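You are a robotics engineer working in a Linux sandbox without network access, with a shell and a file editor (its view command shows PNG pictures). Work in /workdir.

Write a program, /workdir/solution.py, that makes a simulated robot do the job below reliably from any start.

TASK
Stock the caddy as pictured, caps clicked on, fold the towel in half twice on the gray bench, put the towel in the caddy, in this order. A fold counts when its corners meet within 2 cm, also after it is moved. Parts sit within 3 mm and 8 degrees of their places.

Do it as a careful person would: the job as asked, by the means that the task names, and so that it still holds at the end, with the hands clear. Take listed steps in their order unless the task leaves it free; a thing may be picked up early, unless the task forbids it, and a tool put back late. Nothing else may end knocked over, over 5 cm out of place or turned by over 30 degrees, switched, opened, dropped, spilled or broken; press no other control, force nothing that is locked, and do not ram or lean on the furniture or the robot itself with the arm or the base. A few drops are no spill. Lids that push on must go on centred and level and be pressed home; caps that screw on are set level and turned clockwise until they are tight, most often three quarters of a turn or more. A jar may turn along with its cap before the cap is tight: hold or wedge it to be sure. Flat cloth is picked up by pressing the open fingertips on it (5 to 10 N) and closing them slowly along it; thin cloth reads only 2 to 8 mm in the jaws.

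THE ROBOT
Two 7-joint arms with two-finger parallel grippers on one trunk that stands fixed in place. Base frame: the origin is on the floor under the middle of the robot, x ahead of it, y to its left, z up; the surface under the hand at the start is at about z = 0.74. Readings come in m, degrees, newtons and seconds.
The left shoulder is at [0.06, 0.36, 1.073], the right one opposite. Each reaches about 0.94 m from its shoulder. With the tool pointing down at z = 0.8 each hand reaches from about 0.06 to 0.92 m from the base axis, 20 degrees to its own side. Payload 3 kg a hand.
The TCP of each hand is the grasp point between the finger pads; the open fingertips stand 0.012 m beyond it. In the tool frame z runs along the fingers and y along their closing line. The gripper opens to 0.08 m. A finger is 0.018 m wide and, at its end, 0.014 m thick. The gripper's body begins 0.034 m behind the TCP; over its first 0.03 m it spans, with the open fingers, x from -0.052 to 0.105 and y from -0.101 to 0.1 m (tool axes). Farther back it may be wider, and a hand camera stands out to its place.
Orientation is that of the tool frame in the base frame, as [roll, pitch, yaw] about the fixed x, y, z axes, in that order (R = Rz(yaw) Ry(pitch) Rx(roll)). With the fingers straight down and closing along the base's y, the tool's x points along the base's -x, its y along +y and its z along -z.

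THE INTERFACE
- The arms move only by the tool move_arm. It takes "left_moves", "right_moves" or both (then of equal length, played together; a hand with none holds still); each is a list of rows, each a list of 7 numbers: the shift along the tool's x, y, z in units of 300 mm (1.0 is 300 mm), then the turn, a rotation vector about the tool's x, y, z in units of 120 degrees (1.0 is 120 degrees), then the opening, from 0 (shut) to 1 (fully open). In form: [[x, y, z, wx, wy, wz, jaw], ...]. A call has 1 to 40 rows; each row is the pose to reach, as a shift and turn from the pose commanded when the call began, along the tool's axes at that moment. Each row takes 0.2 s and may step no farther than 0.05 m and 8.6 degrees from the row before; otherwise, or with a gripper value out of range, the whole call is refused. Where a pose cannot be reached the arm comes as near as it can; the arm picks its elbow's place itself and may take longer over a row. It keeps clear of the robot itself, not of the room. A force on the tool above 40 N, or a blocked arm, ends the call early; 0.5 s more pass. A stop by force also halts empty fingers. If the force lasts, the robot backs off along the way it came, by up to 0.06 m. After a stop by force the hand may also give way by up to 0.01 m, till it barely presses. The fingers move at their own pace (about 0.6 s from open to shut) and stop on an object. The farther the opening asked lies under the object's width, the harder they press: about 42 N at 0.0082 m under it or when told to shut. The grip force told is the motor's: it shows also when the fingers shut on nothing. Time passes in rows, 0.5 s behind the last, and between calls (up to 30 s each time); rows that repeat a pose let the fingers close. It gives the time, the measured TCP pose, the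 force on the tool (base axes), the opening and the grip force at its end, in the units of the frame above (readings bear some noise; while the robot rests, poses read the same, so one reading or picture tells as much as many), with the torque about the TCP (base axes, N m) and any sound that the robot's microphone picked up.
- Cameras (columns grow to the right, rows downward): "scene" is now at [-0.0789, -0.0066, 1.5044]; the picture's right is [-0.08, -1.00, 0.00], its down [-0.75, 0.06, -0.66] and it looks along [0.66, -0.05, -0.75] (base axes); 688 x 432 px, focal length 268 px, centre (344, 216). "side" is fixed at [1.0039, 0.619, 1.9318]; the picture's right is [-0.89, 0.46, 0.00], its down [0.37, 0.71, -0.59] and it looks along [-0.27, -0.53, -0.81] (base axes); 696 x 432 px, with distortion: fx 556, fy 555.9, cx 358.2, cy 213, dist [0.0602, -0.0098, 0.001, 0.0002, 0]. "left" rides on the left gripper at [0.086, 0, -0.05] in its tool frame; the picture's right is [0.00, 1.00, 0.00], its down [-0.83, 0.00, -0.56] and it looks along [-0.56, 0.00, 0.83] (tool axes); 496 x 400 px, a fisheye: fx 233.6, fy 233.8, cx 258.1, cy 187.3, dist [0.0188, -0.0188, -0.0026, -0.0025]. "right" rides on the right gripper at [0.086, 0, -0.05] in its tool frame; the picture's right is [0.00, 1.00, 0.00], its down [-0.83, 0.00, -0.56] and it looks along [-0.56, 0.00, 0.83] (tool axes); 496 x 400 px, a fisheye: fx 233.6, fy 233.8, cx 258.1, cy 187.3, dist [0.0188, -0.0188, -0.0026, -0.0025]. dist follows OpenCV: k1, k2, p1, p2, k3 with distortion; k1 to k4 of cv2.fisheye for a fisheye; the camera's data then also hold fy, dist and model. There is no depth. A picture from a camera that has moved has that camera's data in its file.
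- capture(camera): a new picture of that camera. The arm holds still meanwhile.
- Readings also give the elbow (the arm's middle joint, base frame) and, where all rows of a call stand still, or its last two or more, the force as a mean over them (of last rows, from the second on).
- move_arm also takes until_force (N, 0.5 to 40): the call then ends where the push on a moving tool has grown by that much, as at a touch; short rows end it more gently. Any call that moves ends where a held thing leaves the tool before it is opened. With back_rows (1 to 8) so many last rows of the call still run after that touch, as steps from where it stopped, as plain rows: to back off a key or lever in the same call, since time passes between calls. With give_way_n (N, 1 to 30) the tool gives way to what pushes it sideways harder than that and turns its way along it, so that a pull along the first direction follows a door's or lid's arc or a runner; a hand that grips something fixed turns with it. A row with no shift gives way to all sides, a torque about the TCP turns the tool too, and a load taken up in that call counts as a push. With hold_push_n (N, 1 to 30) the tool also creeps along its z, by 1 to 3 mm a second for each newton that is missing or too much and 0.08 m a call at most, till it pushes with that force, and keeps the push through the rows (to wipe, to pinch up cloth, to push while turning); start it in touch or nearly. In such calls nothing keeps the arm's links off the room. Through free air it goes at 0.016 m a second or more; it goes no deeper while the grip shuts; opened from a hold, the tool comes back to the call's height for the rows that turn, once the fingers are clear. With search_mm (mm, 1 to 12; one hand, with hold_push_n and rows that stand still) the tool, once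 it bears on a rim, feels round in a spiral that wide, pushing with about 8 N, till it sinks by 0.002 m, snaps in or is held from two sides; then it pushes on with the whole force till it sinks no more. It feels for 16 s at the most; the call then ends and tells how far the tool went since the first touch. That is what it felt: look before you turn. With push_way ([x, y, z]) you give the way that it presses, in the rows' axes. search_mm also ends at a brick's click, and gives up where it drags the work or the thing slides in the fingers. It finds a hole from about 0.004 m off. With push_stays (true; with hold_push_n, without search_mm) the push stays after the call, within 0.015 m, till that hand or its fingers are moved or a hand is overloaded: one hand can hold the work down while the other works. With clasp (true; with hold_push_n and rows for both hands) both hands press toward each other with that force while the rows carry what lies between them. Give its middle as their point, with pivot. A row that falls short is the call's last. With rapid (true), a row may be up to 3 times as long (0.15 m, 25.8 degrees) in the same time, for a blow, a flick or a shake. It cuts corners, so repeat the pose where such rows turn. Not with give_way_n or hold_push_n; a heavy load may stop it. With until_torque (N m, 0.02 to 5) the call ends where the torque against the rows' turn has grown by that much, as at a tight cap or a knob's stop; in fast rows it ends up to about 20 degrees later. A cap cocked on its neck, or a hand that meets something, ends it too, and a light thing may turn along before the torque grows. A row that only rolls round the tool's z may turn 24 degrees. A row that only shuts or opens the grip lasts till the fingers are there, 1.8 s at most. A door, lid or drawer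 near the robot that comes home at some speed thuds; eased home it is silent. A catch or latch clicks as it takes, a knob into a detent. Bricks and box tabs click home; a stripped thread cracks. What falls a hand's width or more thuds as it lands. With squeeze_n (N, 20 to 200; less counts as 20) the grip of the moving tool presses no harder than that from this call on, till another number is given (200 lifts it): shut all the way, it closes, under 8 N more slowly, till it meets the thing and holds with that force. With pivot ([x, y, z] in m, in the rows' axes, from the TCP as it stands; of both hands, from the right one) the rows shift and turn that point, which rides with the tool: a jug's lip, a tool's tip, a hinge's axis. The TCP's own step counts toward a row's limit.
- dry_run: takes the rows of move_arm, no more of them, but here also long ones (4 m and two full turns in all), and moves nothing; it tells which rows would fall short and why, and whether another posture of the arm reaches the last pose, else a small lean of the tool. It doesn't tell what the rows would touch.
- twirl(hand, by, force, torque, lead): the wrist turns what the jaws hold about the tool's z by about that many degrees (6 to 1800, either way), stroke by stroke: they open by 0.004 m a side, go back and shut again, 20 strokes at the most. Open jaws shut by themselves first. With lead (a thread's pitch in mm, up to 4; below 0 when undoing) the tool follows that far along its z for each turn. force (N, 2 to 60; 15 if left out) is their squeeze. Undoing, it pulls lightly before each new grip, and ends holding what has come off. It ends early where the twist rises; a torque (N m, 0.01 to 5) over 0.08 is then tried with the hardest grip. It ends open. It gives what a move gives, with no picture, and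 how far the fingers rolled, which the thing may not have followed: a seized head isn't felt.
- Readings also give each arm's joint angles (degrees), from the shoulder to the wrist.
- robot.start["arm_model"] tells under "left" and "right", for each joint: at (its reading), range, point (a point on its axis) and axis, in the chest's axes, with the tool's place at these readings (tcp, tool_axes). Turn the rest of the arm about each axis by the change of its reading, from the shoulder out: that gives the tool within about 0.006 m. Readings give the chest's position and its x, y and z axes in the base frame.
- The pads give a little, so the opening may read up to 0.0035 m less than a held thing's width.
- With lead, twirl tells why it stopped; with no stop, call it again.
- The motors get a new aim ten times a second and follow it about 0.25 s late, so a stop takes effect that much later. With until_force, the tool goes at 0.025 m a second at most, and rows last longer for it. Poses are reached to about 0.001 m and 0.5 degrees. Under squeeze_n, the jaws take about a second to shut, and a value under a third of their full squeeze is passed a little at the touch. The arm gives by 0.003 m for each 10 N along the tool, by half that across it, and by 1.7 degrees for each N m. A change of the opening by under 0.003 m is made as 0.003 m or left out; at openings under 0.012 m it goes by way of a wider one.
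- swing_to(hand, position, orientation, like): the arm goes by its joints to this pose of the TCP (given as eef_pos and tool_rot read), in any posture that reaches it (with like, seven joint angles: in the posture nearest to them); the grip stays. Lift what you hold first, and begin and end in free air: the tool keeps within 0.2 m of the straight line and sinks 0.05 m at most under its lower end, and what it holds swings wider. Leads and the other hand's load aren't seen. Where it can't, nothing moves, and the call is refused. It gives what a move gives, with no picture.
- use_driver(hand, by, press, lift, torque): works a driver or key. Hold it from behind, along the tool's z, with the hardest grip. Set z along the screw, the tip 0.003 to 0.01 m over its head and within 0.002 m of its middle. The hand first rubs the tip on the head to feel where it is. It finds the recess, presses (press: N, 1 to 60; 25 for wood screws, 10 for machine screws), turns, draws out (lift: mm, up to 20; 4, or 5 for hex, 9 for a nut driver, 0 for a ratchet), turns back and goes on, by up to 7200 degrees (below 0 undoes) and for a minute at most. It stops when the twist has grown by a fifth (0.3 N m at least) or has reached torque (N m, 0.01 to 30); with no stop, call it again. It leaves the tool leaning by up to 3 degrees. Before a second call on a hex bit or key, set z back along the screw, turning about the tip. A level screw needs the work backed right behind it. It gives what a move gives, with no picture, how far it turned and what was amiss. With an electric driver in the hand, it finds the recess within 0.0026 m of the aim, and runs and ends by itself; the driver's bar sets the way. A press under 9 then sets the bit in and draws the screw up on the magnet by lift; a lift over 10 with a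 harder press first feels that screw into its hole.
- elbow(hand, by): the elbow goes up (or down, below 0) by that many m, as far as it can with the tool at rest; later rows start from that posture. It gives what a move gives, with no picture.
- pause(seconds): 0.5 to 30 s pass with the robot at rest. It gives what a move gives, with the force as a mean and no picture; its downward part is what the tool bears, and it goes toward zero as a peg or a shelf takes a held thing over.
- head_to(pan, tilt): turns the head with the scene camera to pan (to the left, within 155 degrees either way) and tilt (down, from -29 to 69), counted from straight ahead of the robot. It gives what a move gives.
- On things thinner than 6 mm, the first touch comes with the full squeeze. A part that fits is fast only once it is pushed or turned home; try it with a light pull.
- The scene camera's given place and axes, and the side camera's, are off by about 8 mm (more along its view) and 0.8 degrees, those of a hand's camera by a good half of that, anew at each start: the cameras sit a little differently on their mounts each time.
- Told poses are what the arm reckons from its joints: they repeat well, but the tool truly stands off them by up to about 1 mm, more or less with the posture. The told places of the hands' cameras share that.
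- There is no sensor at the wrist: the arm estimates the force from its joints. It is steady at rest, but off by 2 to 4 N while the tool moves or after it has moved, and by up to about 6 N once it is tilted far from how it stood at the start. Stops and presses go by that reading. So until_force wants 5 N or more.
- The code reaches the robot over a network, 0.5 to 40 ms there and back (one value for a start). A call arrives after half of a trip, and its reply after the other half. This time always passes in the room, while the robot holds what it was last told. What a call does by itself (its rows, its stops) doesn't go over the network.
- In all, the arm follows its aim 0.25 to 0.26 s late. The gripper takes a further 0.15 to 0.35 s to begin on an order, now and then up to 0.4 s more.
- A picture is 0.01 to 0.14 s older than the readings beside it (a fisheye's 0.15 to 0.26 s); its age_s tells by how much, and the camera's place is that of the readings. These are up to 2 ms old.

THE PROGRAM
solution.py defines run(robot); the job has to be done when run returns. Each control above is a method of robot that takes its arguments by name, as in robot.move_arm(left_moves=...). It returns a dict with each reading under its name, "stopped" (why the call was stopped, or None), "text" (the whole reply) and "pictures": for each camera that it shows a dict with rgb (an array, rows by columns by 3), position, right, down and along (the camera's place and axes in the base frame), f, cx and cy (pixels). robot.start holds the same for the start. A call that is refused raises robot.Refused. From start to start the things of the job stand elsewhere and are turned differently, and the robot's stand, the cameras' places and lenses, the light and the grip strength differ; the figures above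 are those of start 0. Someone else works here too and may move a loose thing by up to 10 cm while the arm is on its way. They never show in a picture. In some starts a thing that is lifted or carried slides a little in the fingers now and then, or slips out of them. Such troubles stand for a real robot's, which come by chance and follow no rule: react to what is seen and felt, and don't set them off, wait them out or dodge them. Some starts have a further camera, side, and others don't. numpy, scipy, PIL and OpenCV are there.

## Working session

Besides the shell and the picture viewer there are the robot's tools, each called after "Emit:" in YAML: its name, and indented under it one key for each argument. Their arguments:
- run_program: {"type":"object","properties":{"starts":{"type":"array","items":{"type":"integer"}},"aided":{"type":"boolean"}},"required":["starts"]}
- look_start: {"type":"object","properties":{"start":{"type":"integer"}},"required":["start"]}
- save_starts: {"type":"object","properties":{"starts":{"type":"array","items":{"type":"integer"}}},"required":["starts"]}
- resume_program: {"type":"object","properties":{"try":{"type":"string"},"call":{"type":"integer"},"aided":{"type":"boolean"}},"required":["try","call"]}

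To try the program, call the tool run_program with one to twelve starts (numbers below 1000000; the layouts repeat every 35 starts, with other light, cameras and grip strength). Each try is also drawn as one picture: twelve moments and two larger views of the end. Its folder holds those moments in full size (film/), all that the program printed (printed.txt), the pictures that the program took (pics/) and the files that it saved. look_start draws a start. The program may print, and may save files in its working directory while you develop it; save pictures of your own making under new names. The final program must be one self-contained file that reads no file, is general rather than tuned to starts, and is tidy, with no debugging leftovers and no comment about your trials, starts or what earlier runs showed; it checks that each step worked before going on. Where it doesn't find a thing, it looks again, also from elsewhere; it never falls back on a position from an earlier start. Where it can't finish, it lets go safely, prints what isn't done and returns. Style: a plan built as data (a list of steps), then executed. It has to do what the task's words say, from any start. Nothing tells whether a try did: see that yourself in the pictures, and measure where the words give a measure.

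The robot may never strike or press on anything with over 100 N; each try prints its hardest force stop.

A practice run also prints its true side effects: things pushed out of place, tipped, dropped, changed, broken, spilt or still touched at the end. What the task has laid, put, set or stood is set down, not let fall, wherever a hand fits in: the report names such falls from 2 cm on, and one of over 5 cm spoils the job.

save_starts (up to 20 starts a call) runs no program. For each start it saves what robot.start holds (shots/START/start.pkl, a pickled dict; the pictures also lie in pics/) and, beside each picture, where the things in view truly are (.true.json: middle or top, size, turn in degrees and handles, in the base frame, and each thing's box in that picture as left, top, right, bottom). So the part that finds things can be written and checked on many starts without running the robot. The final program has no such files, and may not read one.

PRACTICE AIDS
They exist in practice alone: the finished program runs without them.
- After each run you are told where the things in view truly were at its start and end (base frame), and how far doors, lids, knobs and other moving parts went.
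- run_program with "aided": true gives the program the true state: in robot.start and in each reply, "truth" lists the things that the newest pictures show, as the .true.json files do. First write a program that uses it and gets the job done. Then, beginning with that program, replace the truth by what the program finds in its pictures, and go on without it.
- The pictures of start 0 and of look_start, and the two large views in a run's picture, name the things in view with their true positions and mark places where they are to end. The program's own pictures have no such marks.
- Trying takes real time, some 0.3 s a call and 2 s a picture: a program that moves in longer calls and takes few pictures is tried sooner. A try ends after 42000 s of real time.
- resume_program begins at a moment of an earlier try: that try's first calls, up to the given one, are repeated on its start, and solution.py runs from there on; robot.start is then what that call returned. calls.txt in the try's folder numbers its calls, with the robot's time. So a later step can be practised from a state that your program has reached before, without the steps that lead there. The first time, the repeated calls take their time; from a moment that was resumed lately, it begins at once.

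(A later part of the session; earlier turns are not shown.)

```bash
cd /workdir && sed -n 1680,2102p solution.py
```

```text
SHEET, STRIP, PACKET = (0.342, 0.342), (0.346, 0.166), (0.172, 0.168)
HOLD, FINGER = 0.136, 0.014
ONE_LAYER, TWO_LAYERS = 0.0012, 0.003


class Outline:
    """The towel from above; its corners are the near right, far right, far left and near left one along a way."""

    def __init__(self, rim, way):
        angle = cv2.minAreaRect(rim[:, :2].astype(np.float32))[2]
        along = heading(bearing(way) + wrap(angle - bearing(way), 90))
        diagonals = [a * along + b * right_of(along) for a, b in ((-1, 1), (1, 1), (1, -1), (-1, -1))]
        self.rim, self.along = rim, along
        self.corners = np.array([rim[np.argsort(rim @ diagonal)[-3:]].mean(0) for diagonal in diagonals])
        self.middle = self.corners.mean(0)
        self.sides = np.roll(self.corners, -1, 0) - self.corners
        self.spine = level(self.sides[1] - self.sides[3])

    def off(self, points):
        """How far each point lies from the outline's straight sides."""
        return abs(np.max([(points - corner) @ right_of(unit(side))
                           for corner, side in zip(self.corners, self.sides)], 0))

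    def misfit(self, size):
        """How far the towel is from a rectangle of that length and width."""
        return max(abs(norm(self.sides) - np.tile(size, 2)).max(), np.percentile(self.off(self.rim), 98))

    def fits(self, size):
        return self.misfit(size) < 0.028


def over(point, z, camera, lean=(0, 0, 0)):
    """Fingers down over a point, the camera toward one side, the wrist leaning by lean (degrees, as a vector)."""
    return pose(at_height(point, z), turn(np.cross(Z, lean), 1) @ down(bearing(-camera)))


def right_of(way):
    return np.cross(way, Z)


def by_hand(pairs):
    return {hand: [pair[hand] for pair in pairs] for hand in pairs[0]}


def on_spine(middle, z, along, lean=0):
    """Both hands on the line of the first fold, the left one ahead, their wrists leaning to its left."""
    return {hand: over(middle + SIDE[hand] * HOLD * along, z, SIDE[hand] * along, -lean * right_of(along))
            for hand in HANDS}


def swinging(sheet, middle, along, share):
    """The hands on their way with the hanging towel, from over where it lay to where laying begins."""
    way = heading(bearing(sheet.spine) + share * (bearing(along) - bearing(sheet.spine)))
    point = sheet.middle + share * (middle + 0.129 * right_of(along) - sheet.middle)
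    return on_spine(point, 0.935 - 0.01 * share, way, 35 * share ** 2)


def laying(middle, along, share):
    """The hands on their way as they draw the hanging towel out into a strip with that middle."""
    sunk = min(share / 0.81, 1)
    height = 0.925 - 0.15 * sunk + 0.07 * max(share - 1, 0)
    return on_spine(middle + (0.129 - 0.19 * share) * right_of(along), height, along, 35 - 20 * sunk)


def across_strip(edge, z, along, lean=0, apart=0.0, left_higher=0.0):
    """Both hands across the strip from a point of its open edge, their wrists leaning along it."""
    out = right_of(along)
    return {"right": over(edge - (0.024 - apart) * out, z, out, lean * along),
            "left": over(edge - (0.121 + apart) * out - 0.0075 * along, z + left_higher, -out, lean * along - 18 * out)}


def second_fold(near, far):
    """The hands' poses, stage by stage, for laying the strip's open far corner on the near one."""
    along = level(far - near)
    start, end = far - 0.047 * along, near + 0.054 * along + 0.007 * right_of(along)
    return {
        "hover": [across_strip(far - 0.05 * along, 0.9, along, 3, apart=0.05)],
        "descend": [across_strip(far - 0.0195 * along, z, along, 3, apart) for z, apart in ((0.84, 0.015), (0.77, 0))],
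        "carry": [across_strip(start + (end - start) * (1 - np.cos(np.pi * s)) / 2,
                               0.755 + 0.017 * s + 0.35 * norm(end - start) * np.sin(np.pi * s), along, -10 * s)
                  for s in np.linspace(0, 1, 17)[1:]],
        "open": [across_strip(end - 0.025 * s * along, 0.772, along, 10 * s - 10) for s in np.linspace(0, 1, 7)],
        "sweep": [across_strip(end - (0.025 + 0.05 * s) * along, 0.772 - 0.008 * min(2 * s, 1), along,
                               left_higher=0.01 * min(2 * s, 1)) for s in np.linspace(0, 1, 8)[1:]],
        "leave": [across_strip(end + ahead * along, z, along, apart=apart)
                  for ahead, z, apart in ((-0.075, 0.78, 0), (-0.04, 0.8, 0), (0.03, 0.84, 0.01), (0.12, 0.9, 0.05))]}


def stroking(pin, along, camera, jaw, higher):
    """The hand with the outer edge of one fingertip on a point, and the other, back along the way, so much higher."""
    span = jaw + FINGER
    tool = over(pin, pin[2], camera, np.degrees(higher / span) * along)
    toward_pin = tool[:3, 1] * np.sign(along @ tool[:3, 1])
    return backed(shifted(tool, (jaw / 2 - span) * toward_pin), 0.012)


class Folder(Stocker):
    """Folds the towel and lays it in the caddy."""

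    def __init__(self, robot):
        super().__init__(robot)
        self.cloth = None
        self.bites = itertools.count(0.012, 0.007)

    def see_towel(self, height=0.002):
        """Takes the towel's outline from two sides, at about that height over the bench."""
        near, way = (self.scene.middle, X) if self.cloth is None else (self.cloth.middle, self.cloth.along)
        for yaws in (45, 135), (0, 90, 170):
            views = [self.unhidden(self.look_at("right", at_height(near, BENCH), yaw, 22, 0.3)) for yaw in yaws]
            rim = np.vstack([view.on_plane(view.outline("orange")[0], BENCH + height) for view in views])
            if len(rim) > 200:
                self.cloth = Outline(rim, way)
                if norm((self.cloth.middle - near)[:2]) < 0.05:
                    return self.cloth
                near = self.cloth.middle
        raise Trouble("the towel is not in sight")

    def expect(self, middle, along):
        self.cloth.middle, self.cloth.along = middle, along

    def approach(self, goals, jaw, slack):
        """Brings the hands over the towel and makes sure that it still lies where it was seen, within the slack."""
        self.go(goals, jaw)
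        view = self.unhidden(self.body.look("right"))
        rim = view.on_plane(view.outline("orange")[0], self.cloth.middle[2])
        if len(rim) < 20 or np.percentile(self.cloth.off(rim[norm(rim - view.eye) < 0.3]), 80) > slack:
            raise Trouble("the towel is not where it was")

    def run(self, pairs, step):
        """Takes the hands through the poses; where an arm falls a little short, they go on with the next."""
        while pairs:
            stopped = self.body.move(by_hand(pairs), step=step)
            gaps = [max(norm((self.body.tcp(hand) - goal)[:3, 3]) for hand, goal in pair.items()) for pair in pairs]
            if stopped or min(gaps) > 0.035:
                raise Trouble(stopped or "the hands fall short")
            pairs = pairs[np.argmin(gaps) + 1:]

    def touch_down(self, hand):
        """Lowers the fingertips onto the towel; a touch that is felt too high up has to be felt again."""
        for _ in range(4):
            tool = self.body.tcp(hand)
            if not self.body.move({hand: shifted(tool, (BENCH + 0.002 - tool[2, 3]) * Z)}, step=0.002, until_force=5):
                break
            tip = self.body.tcp(hand)[:3, 3]
            if tip[2] - self.scene.ground(tip) < 0.0195 or tool[2, 3] - tip[2] < 0.002:
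                return
        raise Trouble(f"the {hand} hand does not feel the towel")

    def pinch(self, force, drift=np.zeros(3)):
        """Shuts both hands slowly along the cloth; with a drift, one finger stays put and the other comes that way."""
        body = self.body
        opening = body.jaw["left"]
        jaws = [*np.linspace(opening, 0.012, 12)[1:], 0, 0, 0, 0]
        ways = [drift * (opening - max(jaw, 0.003)) / 2 for jaw in [opening] + jaws[:-1]]
        paths = {hand: [shifted(body.tcp(hand), way) for way in ways] for hand in HANDS}
        if body.play(paths, jaws, hold_push_n=force, squeeze_n=200):
            body.move({hand: pose(at_height(path[-1][:3, 3], body.tcp(hand)[2, 3]), path[-1][:3, :3])
                       for hand, path in paths.items()}, jaw=0, rows=4, hold_push_n=force)

    def check_pinch(self, hands, least):
        if min(self.body.width(hand) for hand in hands) < least:
            raise Trouble("the towel is not in the grip")

    def press(self, hand, tool, force, jaw):
        """Presses the fingertips on the towel, straight under the tool's pose."""
        self.make_way(hand)
        self.go({hand: tool}, jaw)
        self.touch_down(hand)
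        self.body.move({hand: self.body.tcp(hand)}, rows=3, hold_push_n=force)

    def slide(self, start, goal, angle, jaw, stances):
        """Slides the towel under the fingertips from a point to the goal, and turns it by the angle.

        Each stance is a hand, and by how many degrees its wrist may lean toward the shoulder."""
        body, scene, options = self.body, self.scene, []
        for hand, lean in stances:
            inward = level(body.arms[hand].base - start)
            paths = np.array([[over(start + (goal - start) * s, BENCH + 0.018, heading(yaw + angle * s), lean * inward)
                               for s in np.linspace(0, 1, 5)] for yaw in range(0, 360, 10)])
            room, q = scene.room(hand, paths.reshape(-1, 4, 4))
            roll = body.arms[hand].roll(q).reshape(-1, 5)
            gap = gap_to(hand_parts(0, OPEN)[3:], paths.reshape(-1, 4, 4), scene.obstacles())
            ease = (np.clip(room, None, np.minimum(1500 * gap, 25)).reshape(-1, 5).min(1) - abs(roll).max(1) / 10
                    - 100 * (abs(np.diff(roll)).max(1) > 120) - lean / 2)
            options.append((ease.max(), hand, paths[ease.argmax()]))
        _, hand, path = max(options, key=lambda option: option[0])
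        self.press(hand, shifted(path[0], 0.03 * Z), 5.5, jaw)
        path[:, 2, 3] = body.tcp(hand)[2, 3]
        body.move({hand: path[1:]}, rows=max(3, abs(angle) / 20), step=0.01, hold_push_n=5.5)
        body.shift([hand], 0.07 * Z, step=0.015)

    def slide_packet(self, goal, angle):
        self.slide(self.cloth.middle, goal, angle, OPEN, [("right", 0)])
        self.expect(goal, turn(Z, angle) @ self.cloth.along)

    def spread(self):
        """Draws the towel out by its corners till it lies flat, about where it lay at first."""
        diagonals = np.array([(-1, -1, 0), (1, -1, 0), (1, 1, 0), (-1, 1, 0)])
        for slack in np.linspace(0.007, 0.018, 9):
            sheet = self.see_towel()
            ways = (self.scene.middle + diagonals * SHEET[0] / 2 - sheet.corners) * (1, 1, 0)
            flat = norm(sheet.sides).min() > SHEET[0] - slack and sheet.misfit(SHEET) < 0.009 + slack
            if flat and norm(ways).max() < 0.05 and ways[:, 0].max() < 0.03:
                return sheet
            corner = np.argmax(np.sum(ways * diagonals, 1))
            start = sheet.corners[corner] + 0.045 * level(sheet.middle - sheet.corners[corner])
            self.slide(start, start + ways[corner] + 0.003 * diagonals[corner], 0, 0, itertools.product(HANDS, (0, 20)))
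        raise Trouble("the towel does not lie flat")

    def strip_place(self):
        """Where the strip is best laid, and along which way, for both folds to be in reach and clear of everything."""
        scene, sheet = self.scene, self.cloth
        options = [(scene.middle + (x, y, 0), heading(angle)) for angle in range(-5, 36, 5)
                   for x in np.arange(-0.07, 0.041, 0.01) for y in np.arange(0, 0.121, 0.02)]
        points = scene.obstacles()
        feet, tall = spatial.cKDTree(points[:, :2]), points[:, 2] > BOARD_TOP + 0.002

        def first_fold(middle, along):
            return [swinging(sheet, middle, along, share) for share in (0.75, 1)] + [laying(middle, along, 1.15)]

        def can_fold_again(edge, along):
            stages = second_fold(edge - 0.175 * along, edge + 0.175 * along)
            way = stages["hover"] + stages["descend"] + stages["carry"] + stages["sweep"][-1:]
            return self.body.could_follow(by_hand(way))

        pairs, costs = [], []
        for middle, along in options:
            out = right_of(along)
            pairs += first_fold(middle, along) + [
                across_strip(middle + 0.083 * out + ahead * along, z, along, lean)
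                for ahead, z, lean in ((0.157, 0.757, 3), (0.12, 0.758, 0), (-0.12, 0.772, -10), (-0.195, 0.764, 0))]
            swept = middle + 0.02 * out + subdivided(rectangle(0.35, 0.21), 0.01) @ [along, out]
            closed, opened = (scene.middle[0] - 0.212 - (middle - 0.172 * along + side * out)[0]
                              for side in (-0.083, 0.083))
            cramp = ramp(norm((pairs[-1]["right"][:3, 3] - scene.arms["right"].base)[:2]), 0.3, 0.22)
            costs.append(5 * ramp(feet.query(swept[:, :2])[0].min(), 0.03, 0.005) ** 2 + (max(closed, 0) / 0.035) ** 2
                         + 8 * ramp(opened, -0.015, 0.015) ** 2 + cramp + abs(bearing(along) - 5) / 40)
        for hand, tools in by_hand(pairs).items():
            tools = np.array(tools)
            gaps = [gap_to(hand_parts(0, 0.075), tools, points[part]) for part in (tall, ~tall)]
            room, behind, gap, low_gap = np.reshape([scene.room(hand, tools)[0], scene.leaflet_room(tools), *gaps],
                                                    (4, len(options), -1)).min(2)
            costs = costs + (2 * ramp(room, 20, 0) ** 2 + np.maximum(-room, 0) / 5 + 10 * ramp(gap, 0.025, 0) ** 2
                             + 5 * ramp(low_gap, 0.01, 0.004) + np.maximum(0.012 - behind, 0) * 500)
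        taking = [on_spine(sheet.middle, BENCH + 0.015, sheet.spine)]
        for errors in [0.014 * heading(angle) for angle in range(225, 585, 90)] + [0], [0]:
            for middle, along in (options[i] for i in np.argsort(costs)[:60]):
                if (all(can_fold_again(middle + 0.083 * right_of(along) + error, along) for error in errors)
                        and self.body.could_follow(by_hand(taking + first_fold(middle, along)))):
                    return middle, along
        return options[np.argmin(costs)]

    def fold_once(self):
        """Lifts the towel by its middle line, so that it hangs in half, and draws it out into a strip."""
        if self.cloth is not None and self.cloth.fits(STRIP):
            return
        sheet = self.spread()
        for hand in HANDS:
            self.park(hand, twist=5)
        middle, along = self.strip_place()
        self.approach(on_spine(sheet.middle, BENCH + 0.1, sheet.spine), 0.045, 0.015)
        self.run([on_spine(sheet.middle, BENCH + 0.022, sheet.spine)], 0.02)
        for hand in HANDS:
            self.touch_down(hand)
        self.pinch(6)
        self.check_pinch(HANDS, ONE_LAYER)
        self.run([swinging(sheet, middle, along, 0)], 0.02)
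        self.check_pinch(HANDS, ONE_LAYER)
        self.run([swinging(sheet, middle, along, s) for s in np.linspace(0, 1, 9)[1:]], 0.02)
        self.expect(middle, along)
        self.run([laying(middle, along, s) for s in np.linspace(0, 1, 13)[1:]], 0.025)
        self.body.play(by_hand([laying(middle, along, s) for s in np.linspace(1, 1.16, 7)[1:]]),
                       np.linspace(0, OPEN, 7)[1:])
        self.run([on_spine(middle - 0.1 * right_of(along), 0.855, along)], 0.02)
        if not self.see_towel(0.004).fits(STRIP):
            raise Trouble("the towel is not folded in half")

    def creep(self, corner, along):
        """How far the strip's end by this corner has moved along since the outline was taken."""
        view, ends = self.body.look("right"), []
        for rim in self.cloth.rim, view.on_plane(view.outline("orange")[0], self.cloth.middle[2]):
            ahead, inward = (rim - corner) @ along, (corner - rim) @ right_of(along)
            ends.append(ahead[(abs(ahead) < 0.03) & (abs(inward - 0.02) < 0.015)])
        return np.median(ends[1]) - np.median(ends[0]) if min(map(len, ends)) > 5 else 0.0

    def part_arms(self, pairs, along):
        """Lowers the right elbow, which takes it outward, while the poses would leave little room between the arms."""
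        paths = by_hand(pairs)
        trials = [{**paths, "left": [shifted(tool, closer * right_of(along)) for tool in paths["left"]]}
                  for closer in (0, 0.006, 0.012)]
        for _ in range(2):
            if any("other arm" in self.body.forecast(trial) for trial in trials):
                self.body.lower_elbow("right")

    def lay_over(self, pairs):
        """Ends the carry of the second fold; where the arms are held up, it goes back and tries in another posture."""
        try:
            self.run(pairs, 0.02)
        except Trouble:
            self.run(pairs[:1], 0.02)
            self.body.lower_elbow("right")
            self.run(pairs[1:], 0.02)

    def fold_again(self):
        """Pinches up the strip's far end with both hands and lays it on the near end."""
        body, strip = self.body, self.cloth
        if strip.fits(PACKET):
            return
        if not strip.fits(STRIP):
            raise Trouble("the towel does not lie folded in half")
        near, far = strip.corners[:2]
        along, stages = level(far - near), second_fold(near, far)
        for hand in HANDS:
            self.park(hand, twist=5)
        self.approach(stages["hover"][0], 0.058, 0.02)
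        self.part_arms(stages["descend"] + stages["carry"] + stages["sweep"][-1:], along)
        self.run(stages["descend"], 0.011)
        for hand in HANDS:
            self.touch_down(hand)
        self.pinch(10, -along)
        self.check_pinch(HANDS, TWO_LAYERS)
        self.run(stages["carry"][:10], 0.02)
        near = near + along * self.creep(near, along)
        stages = second_fold(near, far)
        self.part_arms(stages["carry"][10:] + stages["open"] + stages["sweep"], along)
        self.lay_over(stages["carry"][10:])
        self.expect(near + 0.085 * (along - right_of(along)), along)
        body.play(by_hand(stages["open"]), [*np.linspace(0, 0.05, 7)[1:], 0.05])
        body.play(by_hand(stages["sweep"]), [0.05] * len(stages["sweep"]))
        self.run(stages["leave"], 0.03)
        if not self.see_towel(0.007).fits(PACKET):
            raise Trouble("the towel is not folded in four")

    def smooth(self):
        """Holds the folded towel down with one finger while the other strokes its top layer out to the open corner."""
        body, along, in_bay = self.body, self.cloth.along, self.in_bay()
        camera = right_of(-along if in_bay else along)
        floor = self.bay()[0][2] if in_bay else BENCH
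        pin = at_height(self.cloth.corners[0] + 0.1 * along - 0.02 * right_of(along), floor + 0.025)
        jaws = [*np.linspace(0.012, OPEN, 11), OPEN, OPEN]
        for higher in 0.004, 0.002:
            path = np.array([stroking(pin, along, camera, jaw, higher) for jaw in jaws[:-1]])
            self.press("right", path[0], 7, jaws[0])
            path[:, 2, 3] += body.tcp("right")[2, 3] - path[0, 2, 3]
            body.play({"right": path}, jaws[1:])
            body.shift(["right"], 0.03 * Z, step=0.015)
        if not self.see_towel(floor - BENCH + 0.006).fits(PACKET) or self.in_bay() != in_bay:
            raise Trouble("the towel has not stayed as it lay")

    def bay(self):
        """The middle of the caddy's bay, and the caddy's way ahead and to the right."""
        ahead = level(self.scene.caddy.place[:3, 0])
        return apply(self.scene.caddy.place, BAY), ahead, right_of(ahead)

    def in_bay(self):
        return np.all(abs(apply(inverse(self.scene.caddy.place), self.cloth.corners) - BAY)[:, :2] < BAY_SIZE / 2)

    def line_up(self):
        """Slides the folded towel next to the caddy, with its closed corner ahead."""
        bay, _, inward = self.bay()
        for attempt in range(3):
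            goal = bay - 0.26 * inward
            angle = 60 - (bearing(self.cloth.corners[2] - self.cloth.middle) - bearing(inward) + 60) % 360
            if norm((self.cloth.middle - goal)[:2]) < 0.02 and abs(angle) < 12:
                return
            self.slide_packet(goal, angle)
            self.see_towel(0.006)
        raise Trouble("the towel does not slide to the caddy")

    def draw_in(self):
        """Draws the folded towel by its closed corner over the caddy's rim; each new try takes more of the corner."""
        body, rim = self.body, self.cloth.rim
        bay, ahead, inward = self.bay()
        if norm((self.cloth.middle - bay)[:2]) < 0.05:
            return
        depth = (rim - bay) @ inward
        chord = (rim[abs(depth - depth.max() + 0.02) < 0.004] - bay) @ ahead
        line = bay + ahead * (chord.min() + chord.max()) / 2
        tip = line + np.sort(depth)[-3] * inward
        self.approach({"right": over(tip - 0.012 * inward, BENCH + 0.13, inward)}, OPEN, 0.025)
        grip = tip - next(self.bites) * inward
        self.run([{"right": over(grip, BENCH + 0.035, inward)}], 0.02)
        self.touch_down("right")
        jaws = [*np.linspace(OPEN, 0.012, 8), 0, 0, 0, 0]
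        body.play({"right": [shifted(body.tcp("right"), 0.0008 * Z)] * len(jaws)}, jaws, squeeze_n=200)
        self.check_pinch(["right"], ONE_LAYER)
        last = bay + 0.08 * inward + 0.04 * ahead
        path = [(grip + 0.015 * inward, 0.795, 0), (line - 0.03 * inward, 0.795, 10),
                (0.4 * (line - 0.03 * inward) + 0.6 * last, 0.795, 20)]
        path = [stage for stage in path if (stage[0] - grip) @ inward > 0] + [(last, 0.772, 20)]
        self.run([{"right": over(point, z, turn(Z, yaw) @ inward, 15 * turn(Z, yaw) @ inward)}
                  for point, z, yaw in path], 0.012)
        body.move({"right": body.tcp("right")}, jaw=0.06, rows=4)
        body.move({"right": over(last, 0.86, turn(Z, 20) @ inward)}, step=0.015)
        self.expect(bay, turn(Z, 20) @ self.cloth.along)
        self.see_towel(0.014)
        if norm((self.cloth.middle - bay)[:2]) > 0.05:
            raise Trouble("the towel has not come along")

    def square_up(self):
        """Turns and slides the towel till it lies flat within the bay."""
        bay, ahead, _ = self.bay()
        self.slide_packet(bay, wrap(bearing(ahead) - bearing(self.cloth.along) - 15, 90) + 15)
        self.see_towel(0.012)
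        if not (self.cloth.fits(PACKET) and self.in_bay()):
            raise Trouble("the towel does not lie folded in the bay")

    def free_hands(self):
        """Lays down any cloth in the fingers, too."""
        body = self.body
        hands = [hand for hand in HANDS if self.cloth is not None and body.jaw[hand] < 0.01]
        if hands:
            body.shift(hands, Z * min(BENCH + 0.04 - min(body.tcp(hand)[2, 3] for hand in hands), 0), step=0.01)
            body.shift(hands, np.zeros(3), jaw=0.058, rows=4)
        super().free_hands()

    def look_again(self):
        if self.cloth is None:
            super().look_again()
        else:
            self.see_towel(0.005)
```

Emit:
run_program:
  starts: [1279,1280,1281,1283,1284,1286,1287,1288,1289,1290,1291,1292]

```text
start 1279: the program ran to its end; ended at 906 s after 525 calls; force stops 0; side effects: none; picture: runs/109_start1279/film.png
truly, at the start (base frame, m): polish bottle middle [0.458, 0.134, 0.795], turned 104.0 degrees; cleaner bottle middle [0.646, 0.091, 0.795], turned 28.0 degrees; red buffing block middle [0.539, 0.216, 0.752], turned -174.0 degrees; blue buffing block middle [0.566, 0.066, 0.782], turned -96.0 degrees; black bottle cap middle [0.412, 0.087, 0.76], turned 22.0 degrees; black bottle cap middle [0.451, 0.054, 0.76], turned 113.0 degrees; towel middle [0.567, -0.22, 0.741], its own corners [[0.393, -0.041, 0.741], [0.392, -0.383, 0.741], [0.733, -0.393, 0.741], [0.734, -0.049, 0.741]], 100% lying open; gray bench top [0.747, -0.22, 0.74], turned 90.0 degrees; caddy top [0.581, -0.55, 0.746], turned -90.0 degrees; caddy middle [0.552, -0.55, 0.752], turned -90.0 degrees; care goods board middle [0.525, 0.078, 0.746], turned -71.0 degrees
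truly, at the end (base frame, m): polish bottle middle [0.43, -0.462, 0.789], turned -91.0 degrees; cleaner bottle middle [0.43, -0.519, 0.789], turned -90.0 degrees; red buffing block middle [0.43, -0.58, 0.776], turned -90.0 degrees; blue buffing block middle [0.43, -0.638, 0.776], turned -90.0 degrees; black bottle cap middle [0.43, -0.519, 0.83], turned -15.0 degrees; black bottle cap middle [0.43, -0.462, 0.83], turned 11.0 degrees; towel middle [0.58, -0.554, 0.75], its own corners [[0.498, -0.48, 0.757], [0.5, -0.478, 0.747], [0.503, -0.47, 0.748], [0.5, -0.465, 0.751]], 28% lying open; gray bench top [0.747, -0.22, 0.74], turned 90.0 degrees; caddy top [0.582, -0.55, 0.746], turned -90.0 degrees; caddy middle [0.553, -0.55, 0.752], turned -90.0 degrees
stock the polish bottle: the polish bottle does not go in
cap the cleaner bottle: the second cap is not in the grip
Done.

start 1280: the program ran to its end; ended at 785 s after 431 calls; force stops 0; side effects: none; picture: runs/109_start1280/film.png
truly, at the start (base frame, m): polish bottle middle [0.572, 0.31, 0.795], turned 170.0 degrees; cleaner bottle middle [0.566, 0.185, 0.795], turned -50.0 degrees; red buffing block middle [0.622, 0.287, 0.782], turned -108.0 degrees; blue buffing block middle [0.505, 0.193, 0.782], turned -127.0 degrees; black bottle cap middle [0.464, 0.264, 0.76], turned -95.0 degrees; black bottle cap middle [0.428, 0.18, 0.76], turned -155.0 degrees; towel middle [0.567, -0.07, 0.741], its own corners [[0.393, 0.109, 0.741], [0.392, -0.233, 0.741], [0.733, -0.243, 0.741], [0.734, 0.101, 0.741]], 100% lying open; gray bench top [0.747, -0.07, 0.74], turned 90.0 degrees; caddy top [0.581, -0.4, 0.746], turned -90.0 degrees; care goods board middle [0.523, 0.244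, 0.746], turned -94.0 degrees; caddy middle [0.552, -0.4, 0.752], turned -90.0 degrees; towel tub middle [0.816, 0.407, 0.77], turned -100.0 degrees
truly, at the end (base frame, m): polish bottle middle [0.429, -0.312, 0.789], turned -90.0 degrees; cleaner bottle middle [0.43, -0.37, 0.789], turned -89.0 degrees; red buffing block middle [0.429, -0.43, 0.776], turned -90.0 degrees; blue buffing block middle [0.429, -0.488, 0.776], turned 90.0 degrees; black bottle cap middle [0.43, -0.37, 0.83], turned 0.0 degrees; black bottle cap middle [0.429, -0.312, 0.83], turned -106.0 degrees; towel middle [0.578, -0.407, 0.751], its own corners [[0.492, -0.332, 0.755], [0.499, -0.333, 0.747], [0.5, -0.322, 0.748], [0.5, -0.324, 0.751]], 27% lying open; gray bench top [0.747, -0.07, 0.74], turned 90.0 degrees; caddy top [0.581, -0.4, 0.746], turned -90.0 degrees; caddy middle [0.552, -0.4, 0.752], turned -90.0 degrees; care goods board middle [0.523, 0.244, 0.746], turned -94.0 degrees
stock the blue block: the blue block is not in the grip
Done.

start 1281: the program ran to its end; ended at 887 s after 498 calls; force stops 0; side effects: none; picture: runs/109_start1281/film.png
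truly, at the start (base frame, m): polish bottle middle [0.456, 0.285, 0.795], turned -171.0 degrees; cleaner bottle middle [0.526, 0.227, 0.795], turned -155.0 degrees; red buffing block middle [0.635, 0.286, 0.752], turned 112.0 degrees; blue buffing block middle [0.41, 0.26, 0.782], turned 111.0 degrees; black bottle cap middle [0.555, 0.343, 0.76], turned 122.0 degrees; black bottle cap middle [0.38, 0.314, 0.76], turned 120.0 degrees; towel middle [0.517, -0.071, 0.741], its own corners [[0.343, 0.109, 0.741], [0.342, -0.233, 0.741], [0.683, -0.243, 0.741], [0.684, 0.1, 0.741]], 100% lying open; gray bench top [0.697, -0.07, 0.74], turned 90.0 degrees; caddy top [0.531, -0.4, 0.746], turned -90.0 degrees; caddy middle [0.502, -0.4, 0.752], turned -90.0 degrees; care goods board middle [0.472, 0.258, 0.746], turned -81.0 degrees; towel tub middle [0.767, 0.415, 0.77], turned -107.0 degrees; care kit leaflet middle [0.855, -0.105, 0.873], turned -97.0 degrees
truly, at the end (base frame, m): polish bottle middle [0.379, -0.312, 0.789], turned -89.0 degrees; cleaner bottle middle [0.379, -0.371, 0.789], turned -91.0 degrees; red buffing block middle [0.38, -0.431, 0.776], turned 90.0 degrees; blue buffing block middle [0.38, -0.489, 0.776], turned 90.0 degrees; black bottle cap middle [0.379, -0.312, 0.83], turned -62.0 degrees; black bottle cap middle [0.379, -0.371, 0.83], turned 33.0 degrees; towel middle [0.53, -0.404, 0.75], its own corners [[0.458, -0.324, 0.756], [0.45, -0.317, 0.747], [0.454, -0.313, 0.748], [0.463, -0.319, 0.751]], 27% lying open; gray bench top [0.697, -0.07, 0.74], turned 90.0 degrees; caddy top [0.531, -0.4, 0.746], turned -90.0 degrees; caddy middle [0.502, -0.4, 0.752], turned -90.0 degrees; care goods board middle [0.472, 0.258, 0.746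], turned -81.0 degrees
cap the polish bottle: the first cap is not in the grip
Done.

start 1283: the program ran to its end; ended at 771 s after 415 calls; force stops 0; side effects: none; picture: runs/109_start1283/film.png
truly, at the start (base frame, m): polish bottle middle [0.622, 0.133, 0.795], turned -174.0 degrees; cleaner bottle middle [0.689, 0.03, 0.758], turned 95.0 degrees; red buffing block middle [0.465, 0.055, 0.782], turned -6.0 degrees; blue buffing block middle [0.465, 0.178, 0.752], turned 171.0 degrees; black bottle cap middle [0.485, -0.038, 0.754], turned -169.0 degrees; black bottle cap middle [0.577, 0.046, 0.76], turned -121.0 degrees; towel middle [0.567, -0.27, 0.741], its own corners [[0.393, -0.091, 0.741], [0.392, -0.433, 0.741], [0.733, -0.443, 0.741], [0.734, -0.099, 0.741]], 100% lying open; gray bench top [0.747, -0.27, 0.74], turned 90.0 degrees; caddy top [0.581, -0.6, 0.746], turned -90.0 degrees; caddy middle [0.552, -0.6, 0.752], turned -90.0 degrees; care goods board middle [0.513, 0.056, 0.746], turned -85.0 degrees; care kit leaflet middle [0.919, -0.236, 0.873], turned -78.0 degrees; towel tub middle [0.802, 0.236, 0.77], turned -103.0 degrees
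truly, at the end (base frame, m): polish bottle middle [0.43, -0.512, 0.79], turned -90.0 degrees; cleaner bottle middle [0.429, -0.571, 0.789], turned -91.0 degrees; red buffing block middle [0.429, -0.63, 0.776], turned -90.0 degrees; blue buffing block middle [0.429, -0.687, 0.776], turned 90.0 degrees; black bottle cap middle [0.429, -0.571, 0.83], turned 156.0 degrees; black bottle cap middle [0.43, -0.512, 0.83], turned -171.0 degrees; towel middle [0.58, -0.601, 0.751], its own corners [[0.498, -0.523, 0.757], [0.5, -0.523, 0.747], [0.503, -0.517, 0.748], [0.504, -0.515, 0.75]], 27% lying open; gray bench top [0.747, -0.27, 0.74], turned 90.0 degrees; caddy top [0.581, -0.6, 0.746], turned -90.0 degrees; caddy middle [0.552, -0.6, 0.752], turned -90.0 degrees
cap the cleaner bottle: the second cap is not in the grip
Done.

start 1284: the program ran to its end; ended at 796 s after 418 calls; force stops 0; side effects: none; picture: runs/109_start1284/film.png
truly, at the start (base frame, m): polish bottle middle [0.501, -0.102, 0.759], turned 171.0 degrees; cleaner bottle middle [0.419, -0.019, 0.795], turned 136.0 degrees; red buffing block middle [0.524, 0.066, 0.782], turned -49.0 degrees; blue buffing block middle [0.399, 0.046, 0.782], turned -11.0 degrees; black bottle cap middle [0.613, 0.083, 0.753], turned -94.0 degrees; black bottle cap middle [0.345, -0.024, 0.754], turned 49.0 degrees; towel middle [0.517, -0.27, 0.741], its own corners [[0.343, -0.091, 0.741], [0.342, -0.433, 0.741], [0.683, -0.443, 0.741], [0.684, -0.099, 0.741]], 100% lying open; gray bench top [0.697, -0.27, 0.74], turned 90.0 degrees; caddy top [0.531, -0.6, 0.746], turned -90.0 degrees; care goods board middle [0.477, 0.05, 0.746], turned -90.0 degrees; caddy middle [0.502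, -0.6, 0.752], turned -90.0 degrees; towel tub middle [0.794, 0.191, 0.77], turned -64.0 degrees
truly, at the end (base frame, m): polish bottle middle [0.38, -0.513, 0.789], turned -90.0 degrees; cleaner bottle middle [0.38, -0.571, 0.789], turned -89.0 degrees; red buffing block middle [0.38, -0.631, 0.776], turned -90.0 degrees; blue buffing block middle [0.38, -0.689, 0.776], turned -90.0 degrees; black bottle cap middle [0.38, -0.513, 0.83], turned 139.0 degrees; black bottle cap middle [0.38, -0.571, 0.83], turned -137.0 degrees; towel middle [0.529, -0.601, 0.751], its own corners [[0.451, -0.519, 0.755], [0.448, -0.517, 0.747], [0.45, -0.513, 0.748], [0.461, -0.515, 0.75]], 27% lying open; gray bench top [0.697, -0.27, 0.74], turned 90.0 degrees; caddy top [0.531, -0.6, 0.746], turned -90.0 degrees; caddy middle [0.502, -0.6, 0.752], turned -90.0 degrees
Done.

start 1286: the program ran to its end; ended at 691 s after 374 calls; force stops 0; side effects: none; picture: runs/109_start1286/film.png
truly, at the start (base frame, m): polish bottle middle [0.627, 0.08, 0.795], turned -104.0 degrees; cleaner bottle middle [0.459, 0.068, 0.795], turned 175.0 degrees; red buffing block middle [0.561, 0.128, 0.782], turned 100.0 degrees; blue buffing block middle [0.449, -0.031, 0.753], turned -163.0 degrees; black bottle cap middle [0.595, 0.022, 0.76], turned -41.0 degrees; black bottle cap middle [0.389, 0.118, 0.753], turned 79.0 degrees; towel middle [0.567, -0.22, 0.741], its own corners [[0.394, -0.042, 0.741], [0.392, -0.383, 0.741], [0.733, -0.393, 0.741], [0.734, -0.049, 0.741]], 100% lying open; gray bench top [0.747, -0.22, 0.74], turned 90.0 degrees; caddy top [0.581, -0.55, 0.746], turned -90.0 degrees; care goods board middle [0.527, 0.1, 0.746],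 turned -90.0 degrees; caddy middle [0.552, -0.55, 0.752], turned -90.0 degrees
truly, at the end (base frame, m): polish bottle middle [0.43, -0.462, 0.789], turned -90.0 degrees; cleaner bottle middle [0.43, -0.519, 0.789], turned -89.0 degrees; red buffing block middle [0.43, -0.579, 0.776], turned 90.0 degrees; blue buffing block middle [0.43, -0.637, 0.776], turned -90.0 degrees; black bottle cap middle [0.43, -0.462, 0.83], turned -158.0 degrees; black bottle cap middle [0.43, -0.519, 0.83], turned 144.0 degrees; towel middle [0.58, -0.557, 0.751], its own corners [[0.503, -0.475, 0.756], [0.503, -0.473, 0.747], [0.504, -0.466, 0.749], [0.511, -0.472, 0.751]], 26% lying open; gray bench top [0.747, -0.22, 0.74], turned 90.0 degrees; caddy top [0.581, -0.55, 0.746], turned -90.0 degrees; caddy middle [0.552, -0.55, 0.752], turned -90.0 degrees
Done.

start 1287: the program ran to its end; ended at 868 s after 469 calls; force stops 0; side effects: none; picture: runs/109_start1287/film.png
truly, at the start (base frame, m): polish bottle middle [0.42, 0.078, 0.795], turned -152.0 degrees; cleaner bottle middle [0.573, 0.035, 0.795], turned -142.0 degrees; red buffing block middle [0.67, 0.059, 0.752], turned -92.0 degrees; blue buffing block middle [0.56, 0.142, 0.782], turned 55.0 degrees; black bottle cap middle [0.621, 0.159, 0.76], turned -16.0 degrees; black bottle cap middle [0.429, 0.206, 0.753], turned -176.0 degrees; towel middle [0.567, -0.22, 0.741], its own corners [[0.393, -0.041, 0.741], [0.392, -0.383, 0.741], [0.733, -0.393, 0.741], [0.734, -0.049, 0.741]], 100% lying open; gray bench top [0.747, -0.22, 0.74], turned 90.0 degrees; caddy top [0.581, -0.55, 0.746], turned -90.0 degrees; caddy middle [0.552, -0.55, 0.752], turned -90.0 degrees; care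 goods board middle [0.515, 0.103, 0.746], turned -95.0 degrees
truly, at the end (base frame, m): polish bottle middle [0.43, -0.462, 0.789], turned -90.0 degrees; cleaner bottle middle [0.43, -0.519, 0.789], turned -90.0 degrees; red buffing block middle [0.429, -0.579, 0.776], turned 90.0 degrees; blue buffing block middle [0.429, -0.637, 0.776], turned 90.0 degrees; black bottle cap middle [0.43, -0.462, 0.83], turned -166.0 degrees; black bottle cap middle [0.43, -0.519, 0.83], turned 15.0 degrees; towel middle [0.58, -0.555, 0.75], its own corners [[0.5, -0.478, 0.757], [0.498, -0.481, 0.747], [0.501, -0.472, 0.748], [0.503, -0.465, 0.75]], 28% lying open; gray bench top [0.747, -0.22, 0.74], turned 90.0 degrees; caddy top [0.581, -0.55, 0.746], turned -90.0 degrees; caddy middle [0.552, -0.55, 0.752], turned -90.0 degrees
stock the polish bottle: the polish bottle is not in the grip
Done.

start 1288: the program ran to its end; ended at 729 s after 386 calls; force stops 0; side effects: none; picture: runs/109_start1288/film.png
truly, at the start (base frame, m): polish bottle middle [0.493, 0.225, 0.795], turned 37.0 degrees; cleaner bottle middle [0.349, 0.3, 0.758], turned -2.0 degrees; red buffing block middle [0.403, 0.204, 0.782], turned 116.0 degrees; blue buffing block middle [0.357, 0.118, 0.782], turned 171.0 degrees; black bottle cap middle [0.322, 0.182, 0.76], turned 58.0 degrees; black bottle cap middle [0.503, 0.077, 0.76], turned 57.0 degrees; towel middle [0.467, -0.17, 0.741], its own corners [[0.293, 0.009, 0.741], [0.292, -0.333, 0.741], [0.633, -0.343, 0.741], [0.634, 0.001, 0.741]], 100% lying open; gray bench top [0.647, -0.17, 0.74], turned 90.0 degrees; caddy top [0.481, -0.5, 0.746], turned -90.0 degrees; care goods board middle [0.423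, 0.147, 0.746], turned -90.0 degrees; caddy middle [0.452, -0.5, 0.752], turned -90.0 degrees; care kit leaflet middle [0.81, -0.251, 0.873], turned -95.0 degrees
truly, at the end (base frame, m): polish bottle middle [0.329, -0.412, 0.789], turned -91.0 degrees; cleaner bottle middle [0.33, -0.469, 0.789], turned -92.0 degrees; red buffing block middle [0.328, -0.529, 0.776], turned 90.0 degrees; blue buffing block middle [0.329, -0.588, 0.776], turned 90.0 degrees; black bottle cap middle [0.33, -0.469, 0.83], turned -119.0 degrees; black bottle cap middle [0.329, -0.412, 0.83], turned -31.0 degrees; towel middle [0.481, -0.505, 0.751], its own corners [[0.405, -0.424, 0.757], [0.403, -0.422, 0.747], [0.404, -0.415, 0.748], [0.408, -0.418, 0.751]], 26% lying open; gray bench top [0.647, -0.17, 0.74], turned 90.0 degrees; caddy top [0.481, -0.5, 0.746], turned -90.0 degrees; caddy middle [0.452, -0.5, 0.752], turned -90.0 degrees; care kit leaflet middle [0.81, -0.251, 0.873], turned -95.0 degrees
Done.

start 1289: the program ran to its end; ended at 809 s after 453 calls; force stops 0; side effects: none; picture: runs/109_start1289/film.png
truly, at the start (base frame, m): polish bottle middle [0.689, 0.29, 0.795], turned -120.0 degrees; cleaner bottle middle [0.53, 0.092, 0.759], turned 3.0 degrees; red buffing block middle [0.797, 0.329, 0.76], turned -94.0 degrees; blue buffing block middle [0.531, 0.269, 0.782], turned -130.0 degrees; black bottle cap middle [0.529, 0.323, 0.76], turned -173.0 degrees; black bottle cap middle [0.68, 0.189, 0.76], turned -102.0 degrees; towel middle [0.667, -0.071, 0.741], its own corners [[0.493, 0.109, 0.741], [0.492, -0.233, 0.741], [0.833, -0.243, 0.741], [0.834, 0.1, 0.741]], 100% lying open; gray bench top [0.847, -0.07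, 0.74], turned 90.0 degrees; caddy top [0.681, -0.4, 0.746], turned -90.0 degrees; care goods board middle [0.631, 0.262, 0.746], turned -86.0 degrees; caddy middle [0.652, -0.4, 0.752], turned -90.0 degrees
truly, at the end (base frame, m): polish bottle middle [0.53, -0.313, 0.789], turned -90.0 degrees; cleaner bottle middle [0.53, -0.371, 0.789], turned -89.0 degrees; red buffing block middle [0.529, -0.43, 0.776], turned -90.0 degrees; blue buffing block middle [0.53, -0.489, 0.776], turned -90.0 degrees; black bottle cap middle [0.53, -0.371, 0.83], turned -171.0 degrees; black bottle cap middle [0.53, -0.313, 0.83], turned 124.0 degrees; towel middle [0.682, -0.404, 0.751], its own corners [[0.609, -0.323, 0.756], [0.602, -0.319, 0.747], [0.605, -0.313, 0.748], [0.617, -0.32, 0.751]], 27% lying open; gray bench top [0.847, -0.07, 0.74], turned 90.0 degrees; caddy top [0.681, -0.4, 0.746], turned -90.0 degrees; caddy middle [0.652, -0.4, 0.752], turned -90.0 degrees; care kit leaflet middle [1.022, -0.18, 0.873], turned -108.0 degrees
Done.

start 1290: the program ran to its end; ended at 898 s after 490 calls; force stops 1, the hardest at 40 N; side effects: none; picture: runs/109_start1290/film.png
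truly, at the start (base frame, m): polish bottle middle [0.417, 0.252, 0.795], turned 153.0 degrees; cleaner bottle middle [0.603, 0.097, 0.759], turned 4.0 degrees; red buffing block middle [0.533, 0.208, 0.782], turned 168.0 degrees; blue buffing block middle [0.55, 0.32, 0.782], turned -158.0 degrees; black bottle cap middle [0.411, 0.142, 0.748], turned 169.0 degrees; black bottle cap middle [0.399, 0.345, 0.748], turned -92.0 degrees; towel middle [0.517, -0.07, 0.741], its own corners [[0.343, 0.109, 0.741], [0.341, -0.235, 0.741], [0.683, -0.243, 0.741], [0.683, 0.1, 0.741]], 100% lying open; gray bench top [0.697, -0.07, 0.74], turned 90.0 degrees; caddy top [0.531, -0.4, 0.746], turned -90.0 degrees; care goods board middle [0.485, 0.253, 0.746], turned -89.0 degrees; caddy middle [0.502, -0.4, 0.752], turned -90.0 degrees; towel tub middle [0.684, 0.446, 0.77], turned -100.0 degrees; care kit leaflet middle [0.846, -0.158, 0.873], turned -71.0 degrees
truly, at the end (base frame, m): polish bottle middle [0.38, -0.311, 0.789], turned -90.0 degrees; cleaner bottle middle [0.379, -0.369, 0.789], turned -90.0 degrees; red buffing block middle [0.378, -0.429, 0.776], turned 90.0 degrees; blue buffing block middle [0.38, -0.487, 0.776], turned -90.0 degrees; black bottle cap middle [0.38, -0.311, 0.83], turned 7.0 degrees; black bottle cap middle [0.379, -0.369, 0.83], turned 174.0 degrees; towel middle [0.531, -0.404, 0.751], its own corners [[0.453, -0.322, 0.757], [0.452, -0.323, 0.747], [0.453, -0.318, 0.748], [0.46, -0.318, 0.752]], 26% lying open; gray bench top [0.697, -0.07, 0.74], turned 90.0 degrees; caddy top [0.531, -0.4, 0.746], turned -90.0 degrees; caddy middle [0.502, -0.4, 0.752], turned -90.0 degrees; care goods board middle [0.485, 0.252, 0.746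], turned -89.0 degrees; care kit leaflet middle [0.846, -0.158, 0.873], turned -71.0 degrees; towel tub middle [0.684, 0.446, 0.77], turned -100.0 degrees
stock the cleaner bottle: the cleaner bottle is not in the grip
fold it in half again: stopped in row 13 (left hand): the arm was blocked (arm near the other arm); the commanded pose is now the measured one
Done.

start 1291: the program ran to its end; ended at 718 s after 371 calls; force stops 0; side effects: none; picture: runs/109_start1291/film.png
truly, at the start (base frame, m): polish bottle middle [0.561, 0.162, 0.795], turned 77.0 degrees; cleaner bottle middle [0.659, 0.056, 0.758], turned 90.0 degrees; red buffing block middle [0.367, 0.042, 0.782], turned -5.0 degrees; blue buffing block middle [0.481, 0.033, 0.782], turned 56.0 degrees; black bottle cap middle [0.429, 0.106, 0.76], turned 62.0 degrees; black bottle cap middle [0.611, 0.13, 0.748], turned 163.0 degrees; towel middle [0.517, -0.22, 0.741], its own corners [[0.343, -0.041, 0.741], [0.342, -0.383, 0.741], [0.683, -0.393, 0.741], [0.684, -0.049, 0.741]], 100% lying open; gray bench top [0.697, -0.22, 0.74], turned 90.0 degrees; caddy top [0.531, -0.55, 0.746], turned -90.0 degrees; care goods board middle [0.477, 0.1, 0.746], turned -90.0 degrees; caddy middle [0.502, -0.55, 0.752], turned -90.0 degrees; towel tub middle [0.553, 0.277, 0.77], turned -88.0 degrees
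truly, at the end (base frame, m): polish bottle middle [0.38, -0.462, 0.789], turned -91.0 degrees; cleaner bottle middle [0.38, -0.521, 0.789], turned -90.0 degrees; red buffing block middle [0.38, -0.581, 0.776], turned -90.0 degrees; blue buffing block middle [0.379, -0.637, 0.776], turned 90.0 degrees; black bottle cap middle [0.38, -0.462, 0.83], turned 16.0 degrees; black bottle cap middle [0.38, -0.521, 0.83], turned 130.0 degrees; towel middle [0.527, -0.553, 0.75], its own corners [[0.449, -0.472, 0.756], [0.445, -0.471, 0.748], [0.45, -0.468, 0.748], [0.458, -0.468, 0.751]], 26% lying open; gray bench top [0.697, -0.22, 0.74], turned 90.0 degrees; caddy top [0.531, -0.55, 0.746], turned -90.0 degrees; caddy middle [0.502, -0.55, 0.752], turned -90.0 degrees; towel tub middle [0.553, 0.277, 0.77], turned -88.0 degrees; care kit leaflet middle [0.874, -0.349, 0.873], turned -91.0 degrees
fold it in half again: the hands fall short
Done.

start 1292: the program ran to its end; ended at 993 s after 523 calls; force stops 0; side effects: none; picture: runs/109_start1292/film.png
truly, at the start (base frame, m): polish bottle middle [0.428, 0.132, 0.795], turned 167.0 degrees; cleaner bottle middle [0.586, 0.048, 0.758], turned -104.0 degrees; red buffing block middle [0.44, 0.239, 0.76], turned -104.0 degrees; blue buffing block middle [0.359, 0.14, 0.782], turned -153.0 degrees; black bottle cap middle [0.301, 0.176, 0.754], turned -78.0 degrees; black bottle cap middle [0.459, 0.005, 0.754], turned 8.0 degrees; towel middle [0.467, -0.22, 0.741], its own corners [[0.293, -0.041, 0.741], [0.292, -0.383, 0.741], [0.633, -0.393, 0.741], [0.634, -0.049, 0.741]], 100% lying open; gray bench top [0.647, -0.22, 0.74], turned 90.0 degrees; caddy top [0.481, -0.55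, 0.746], turned -90.0 degrees; caddy middle [0.452, -0.55, 0.752], turned -90.0 degrees; care kit leaflet middle [0.826, -0.329, 0.873], turned -104.0 degrees; care goods board middle [0.419, 0.109, 0.746], turned -104.0 degrees; towel tub middle [0.71, 0.244, 0.77], turned -114.0 degrees
truly, at the end (base frame, m): polish bottle middle [0.33, -0.463, 0.789], turned -88.0 degrees; cleaner bottle middle [0.33, -0.519, 0.789], turned -90.0 degrees; red buffing block middle [0.329, -0.581, 0.776], turned -90.0 degrees; blue buffing block middle [0.329, -0.638, 0.776], turned -90.0 degrees; black bottle cap middle [0.33, -0.519, 0.83], turned -58.0 degrees; black bottle cap middle [0.33, -0.463, 0.83], turned 161.0 degrees; towel middle [0.482, -0.558, 0.751], its own corners [[0.399, -0.479, 0.756], [0.41, -0.478, 0.747], [0.41, -0.47, 0.749], [0.403, -0.469, 0.75]], 28% lying open; gray bench top [0.647, -0.22, 0.74], turned 90.0 degrees; caddy top [0.481, -0.55, 0.746], turned -90.0 degrees; caddy middle [0.452, -0.55, 0.752], turned -90.0 degrees; care kit leaflet middle [0.826, -0.329, 0.873], turned -104.0 degrees
cap the polish bottle: the first cap is not in the grip
cap the cleaner bottle: the right hand fell short
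Done.
```

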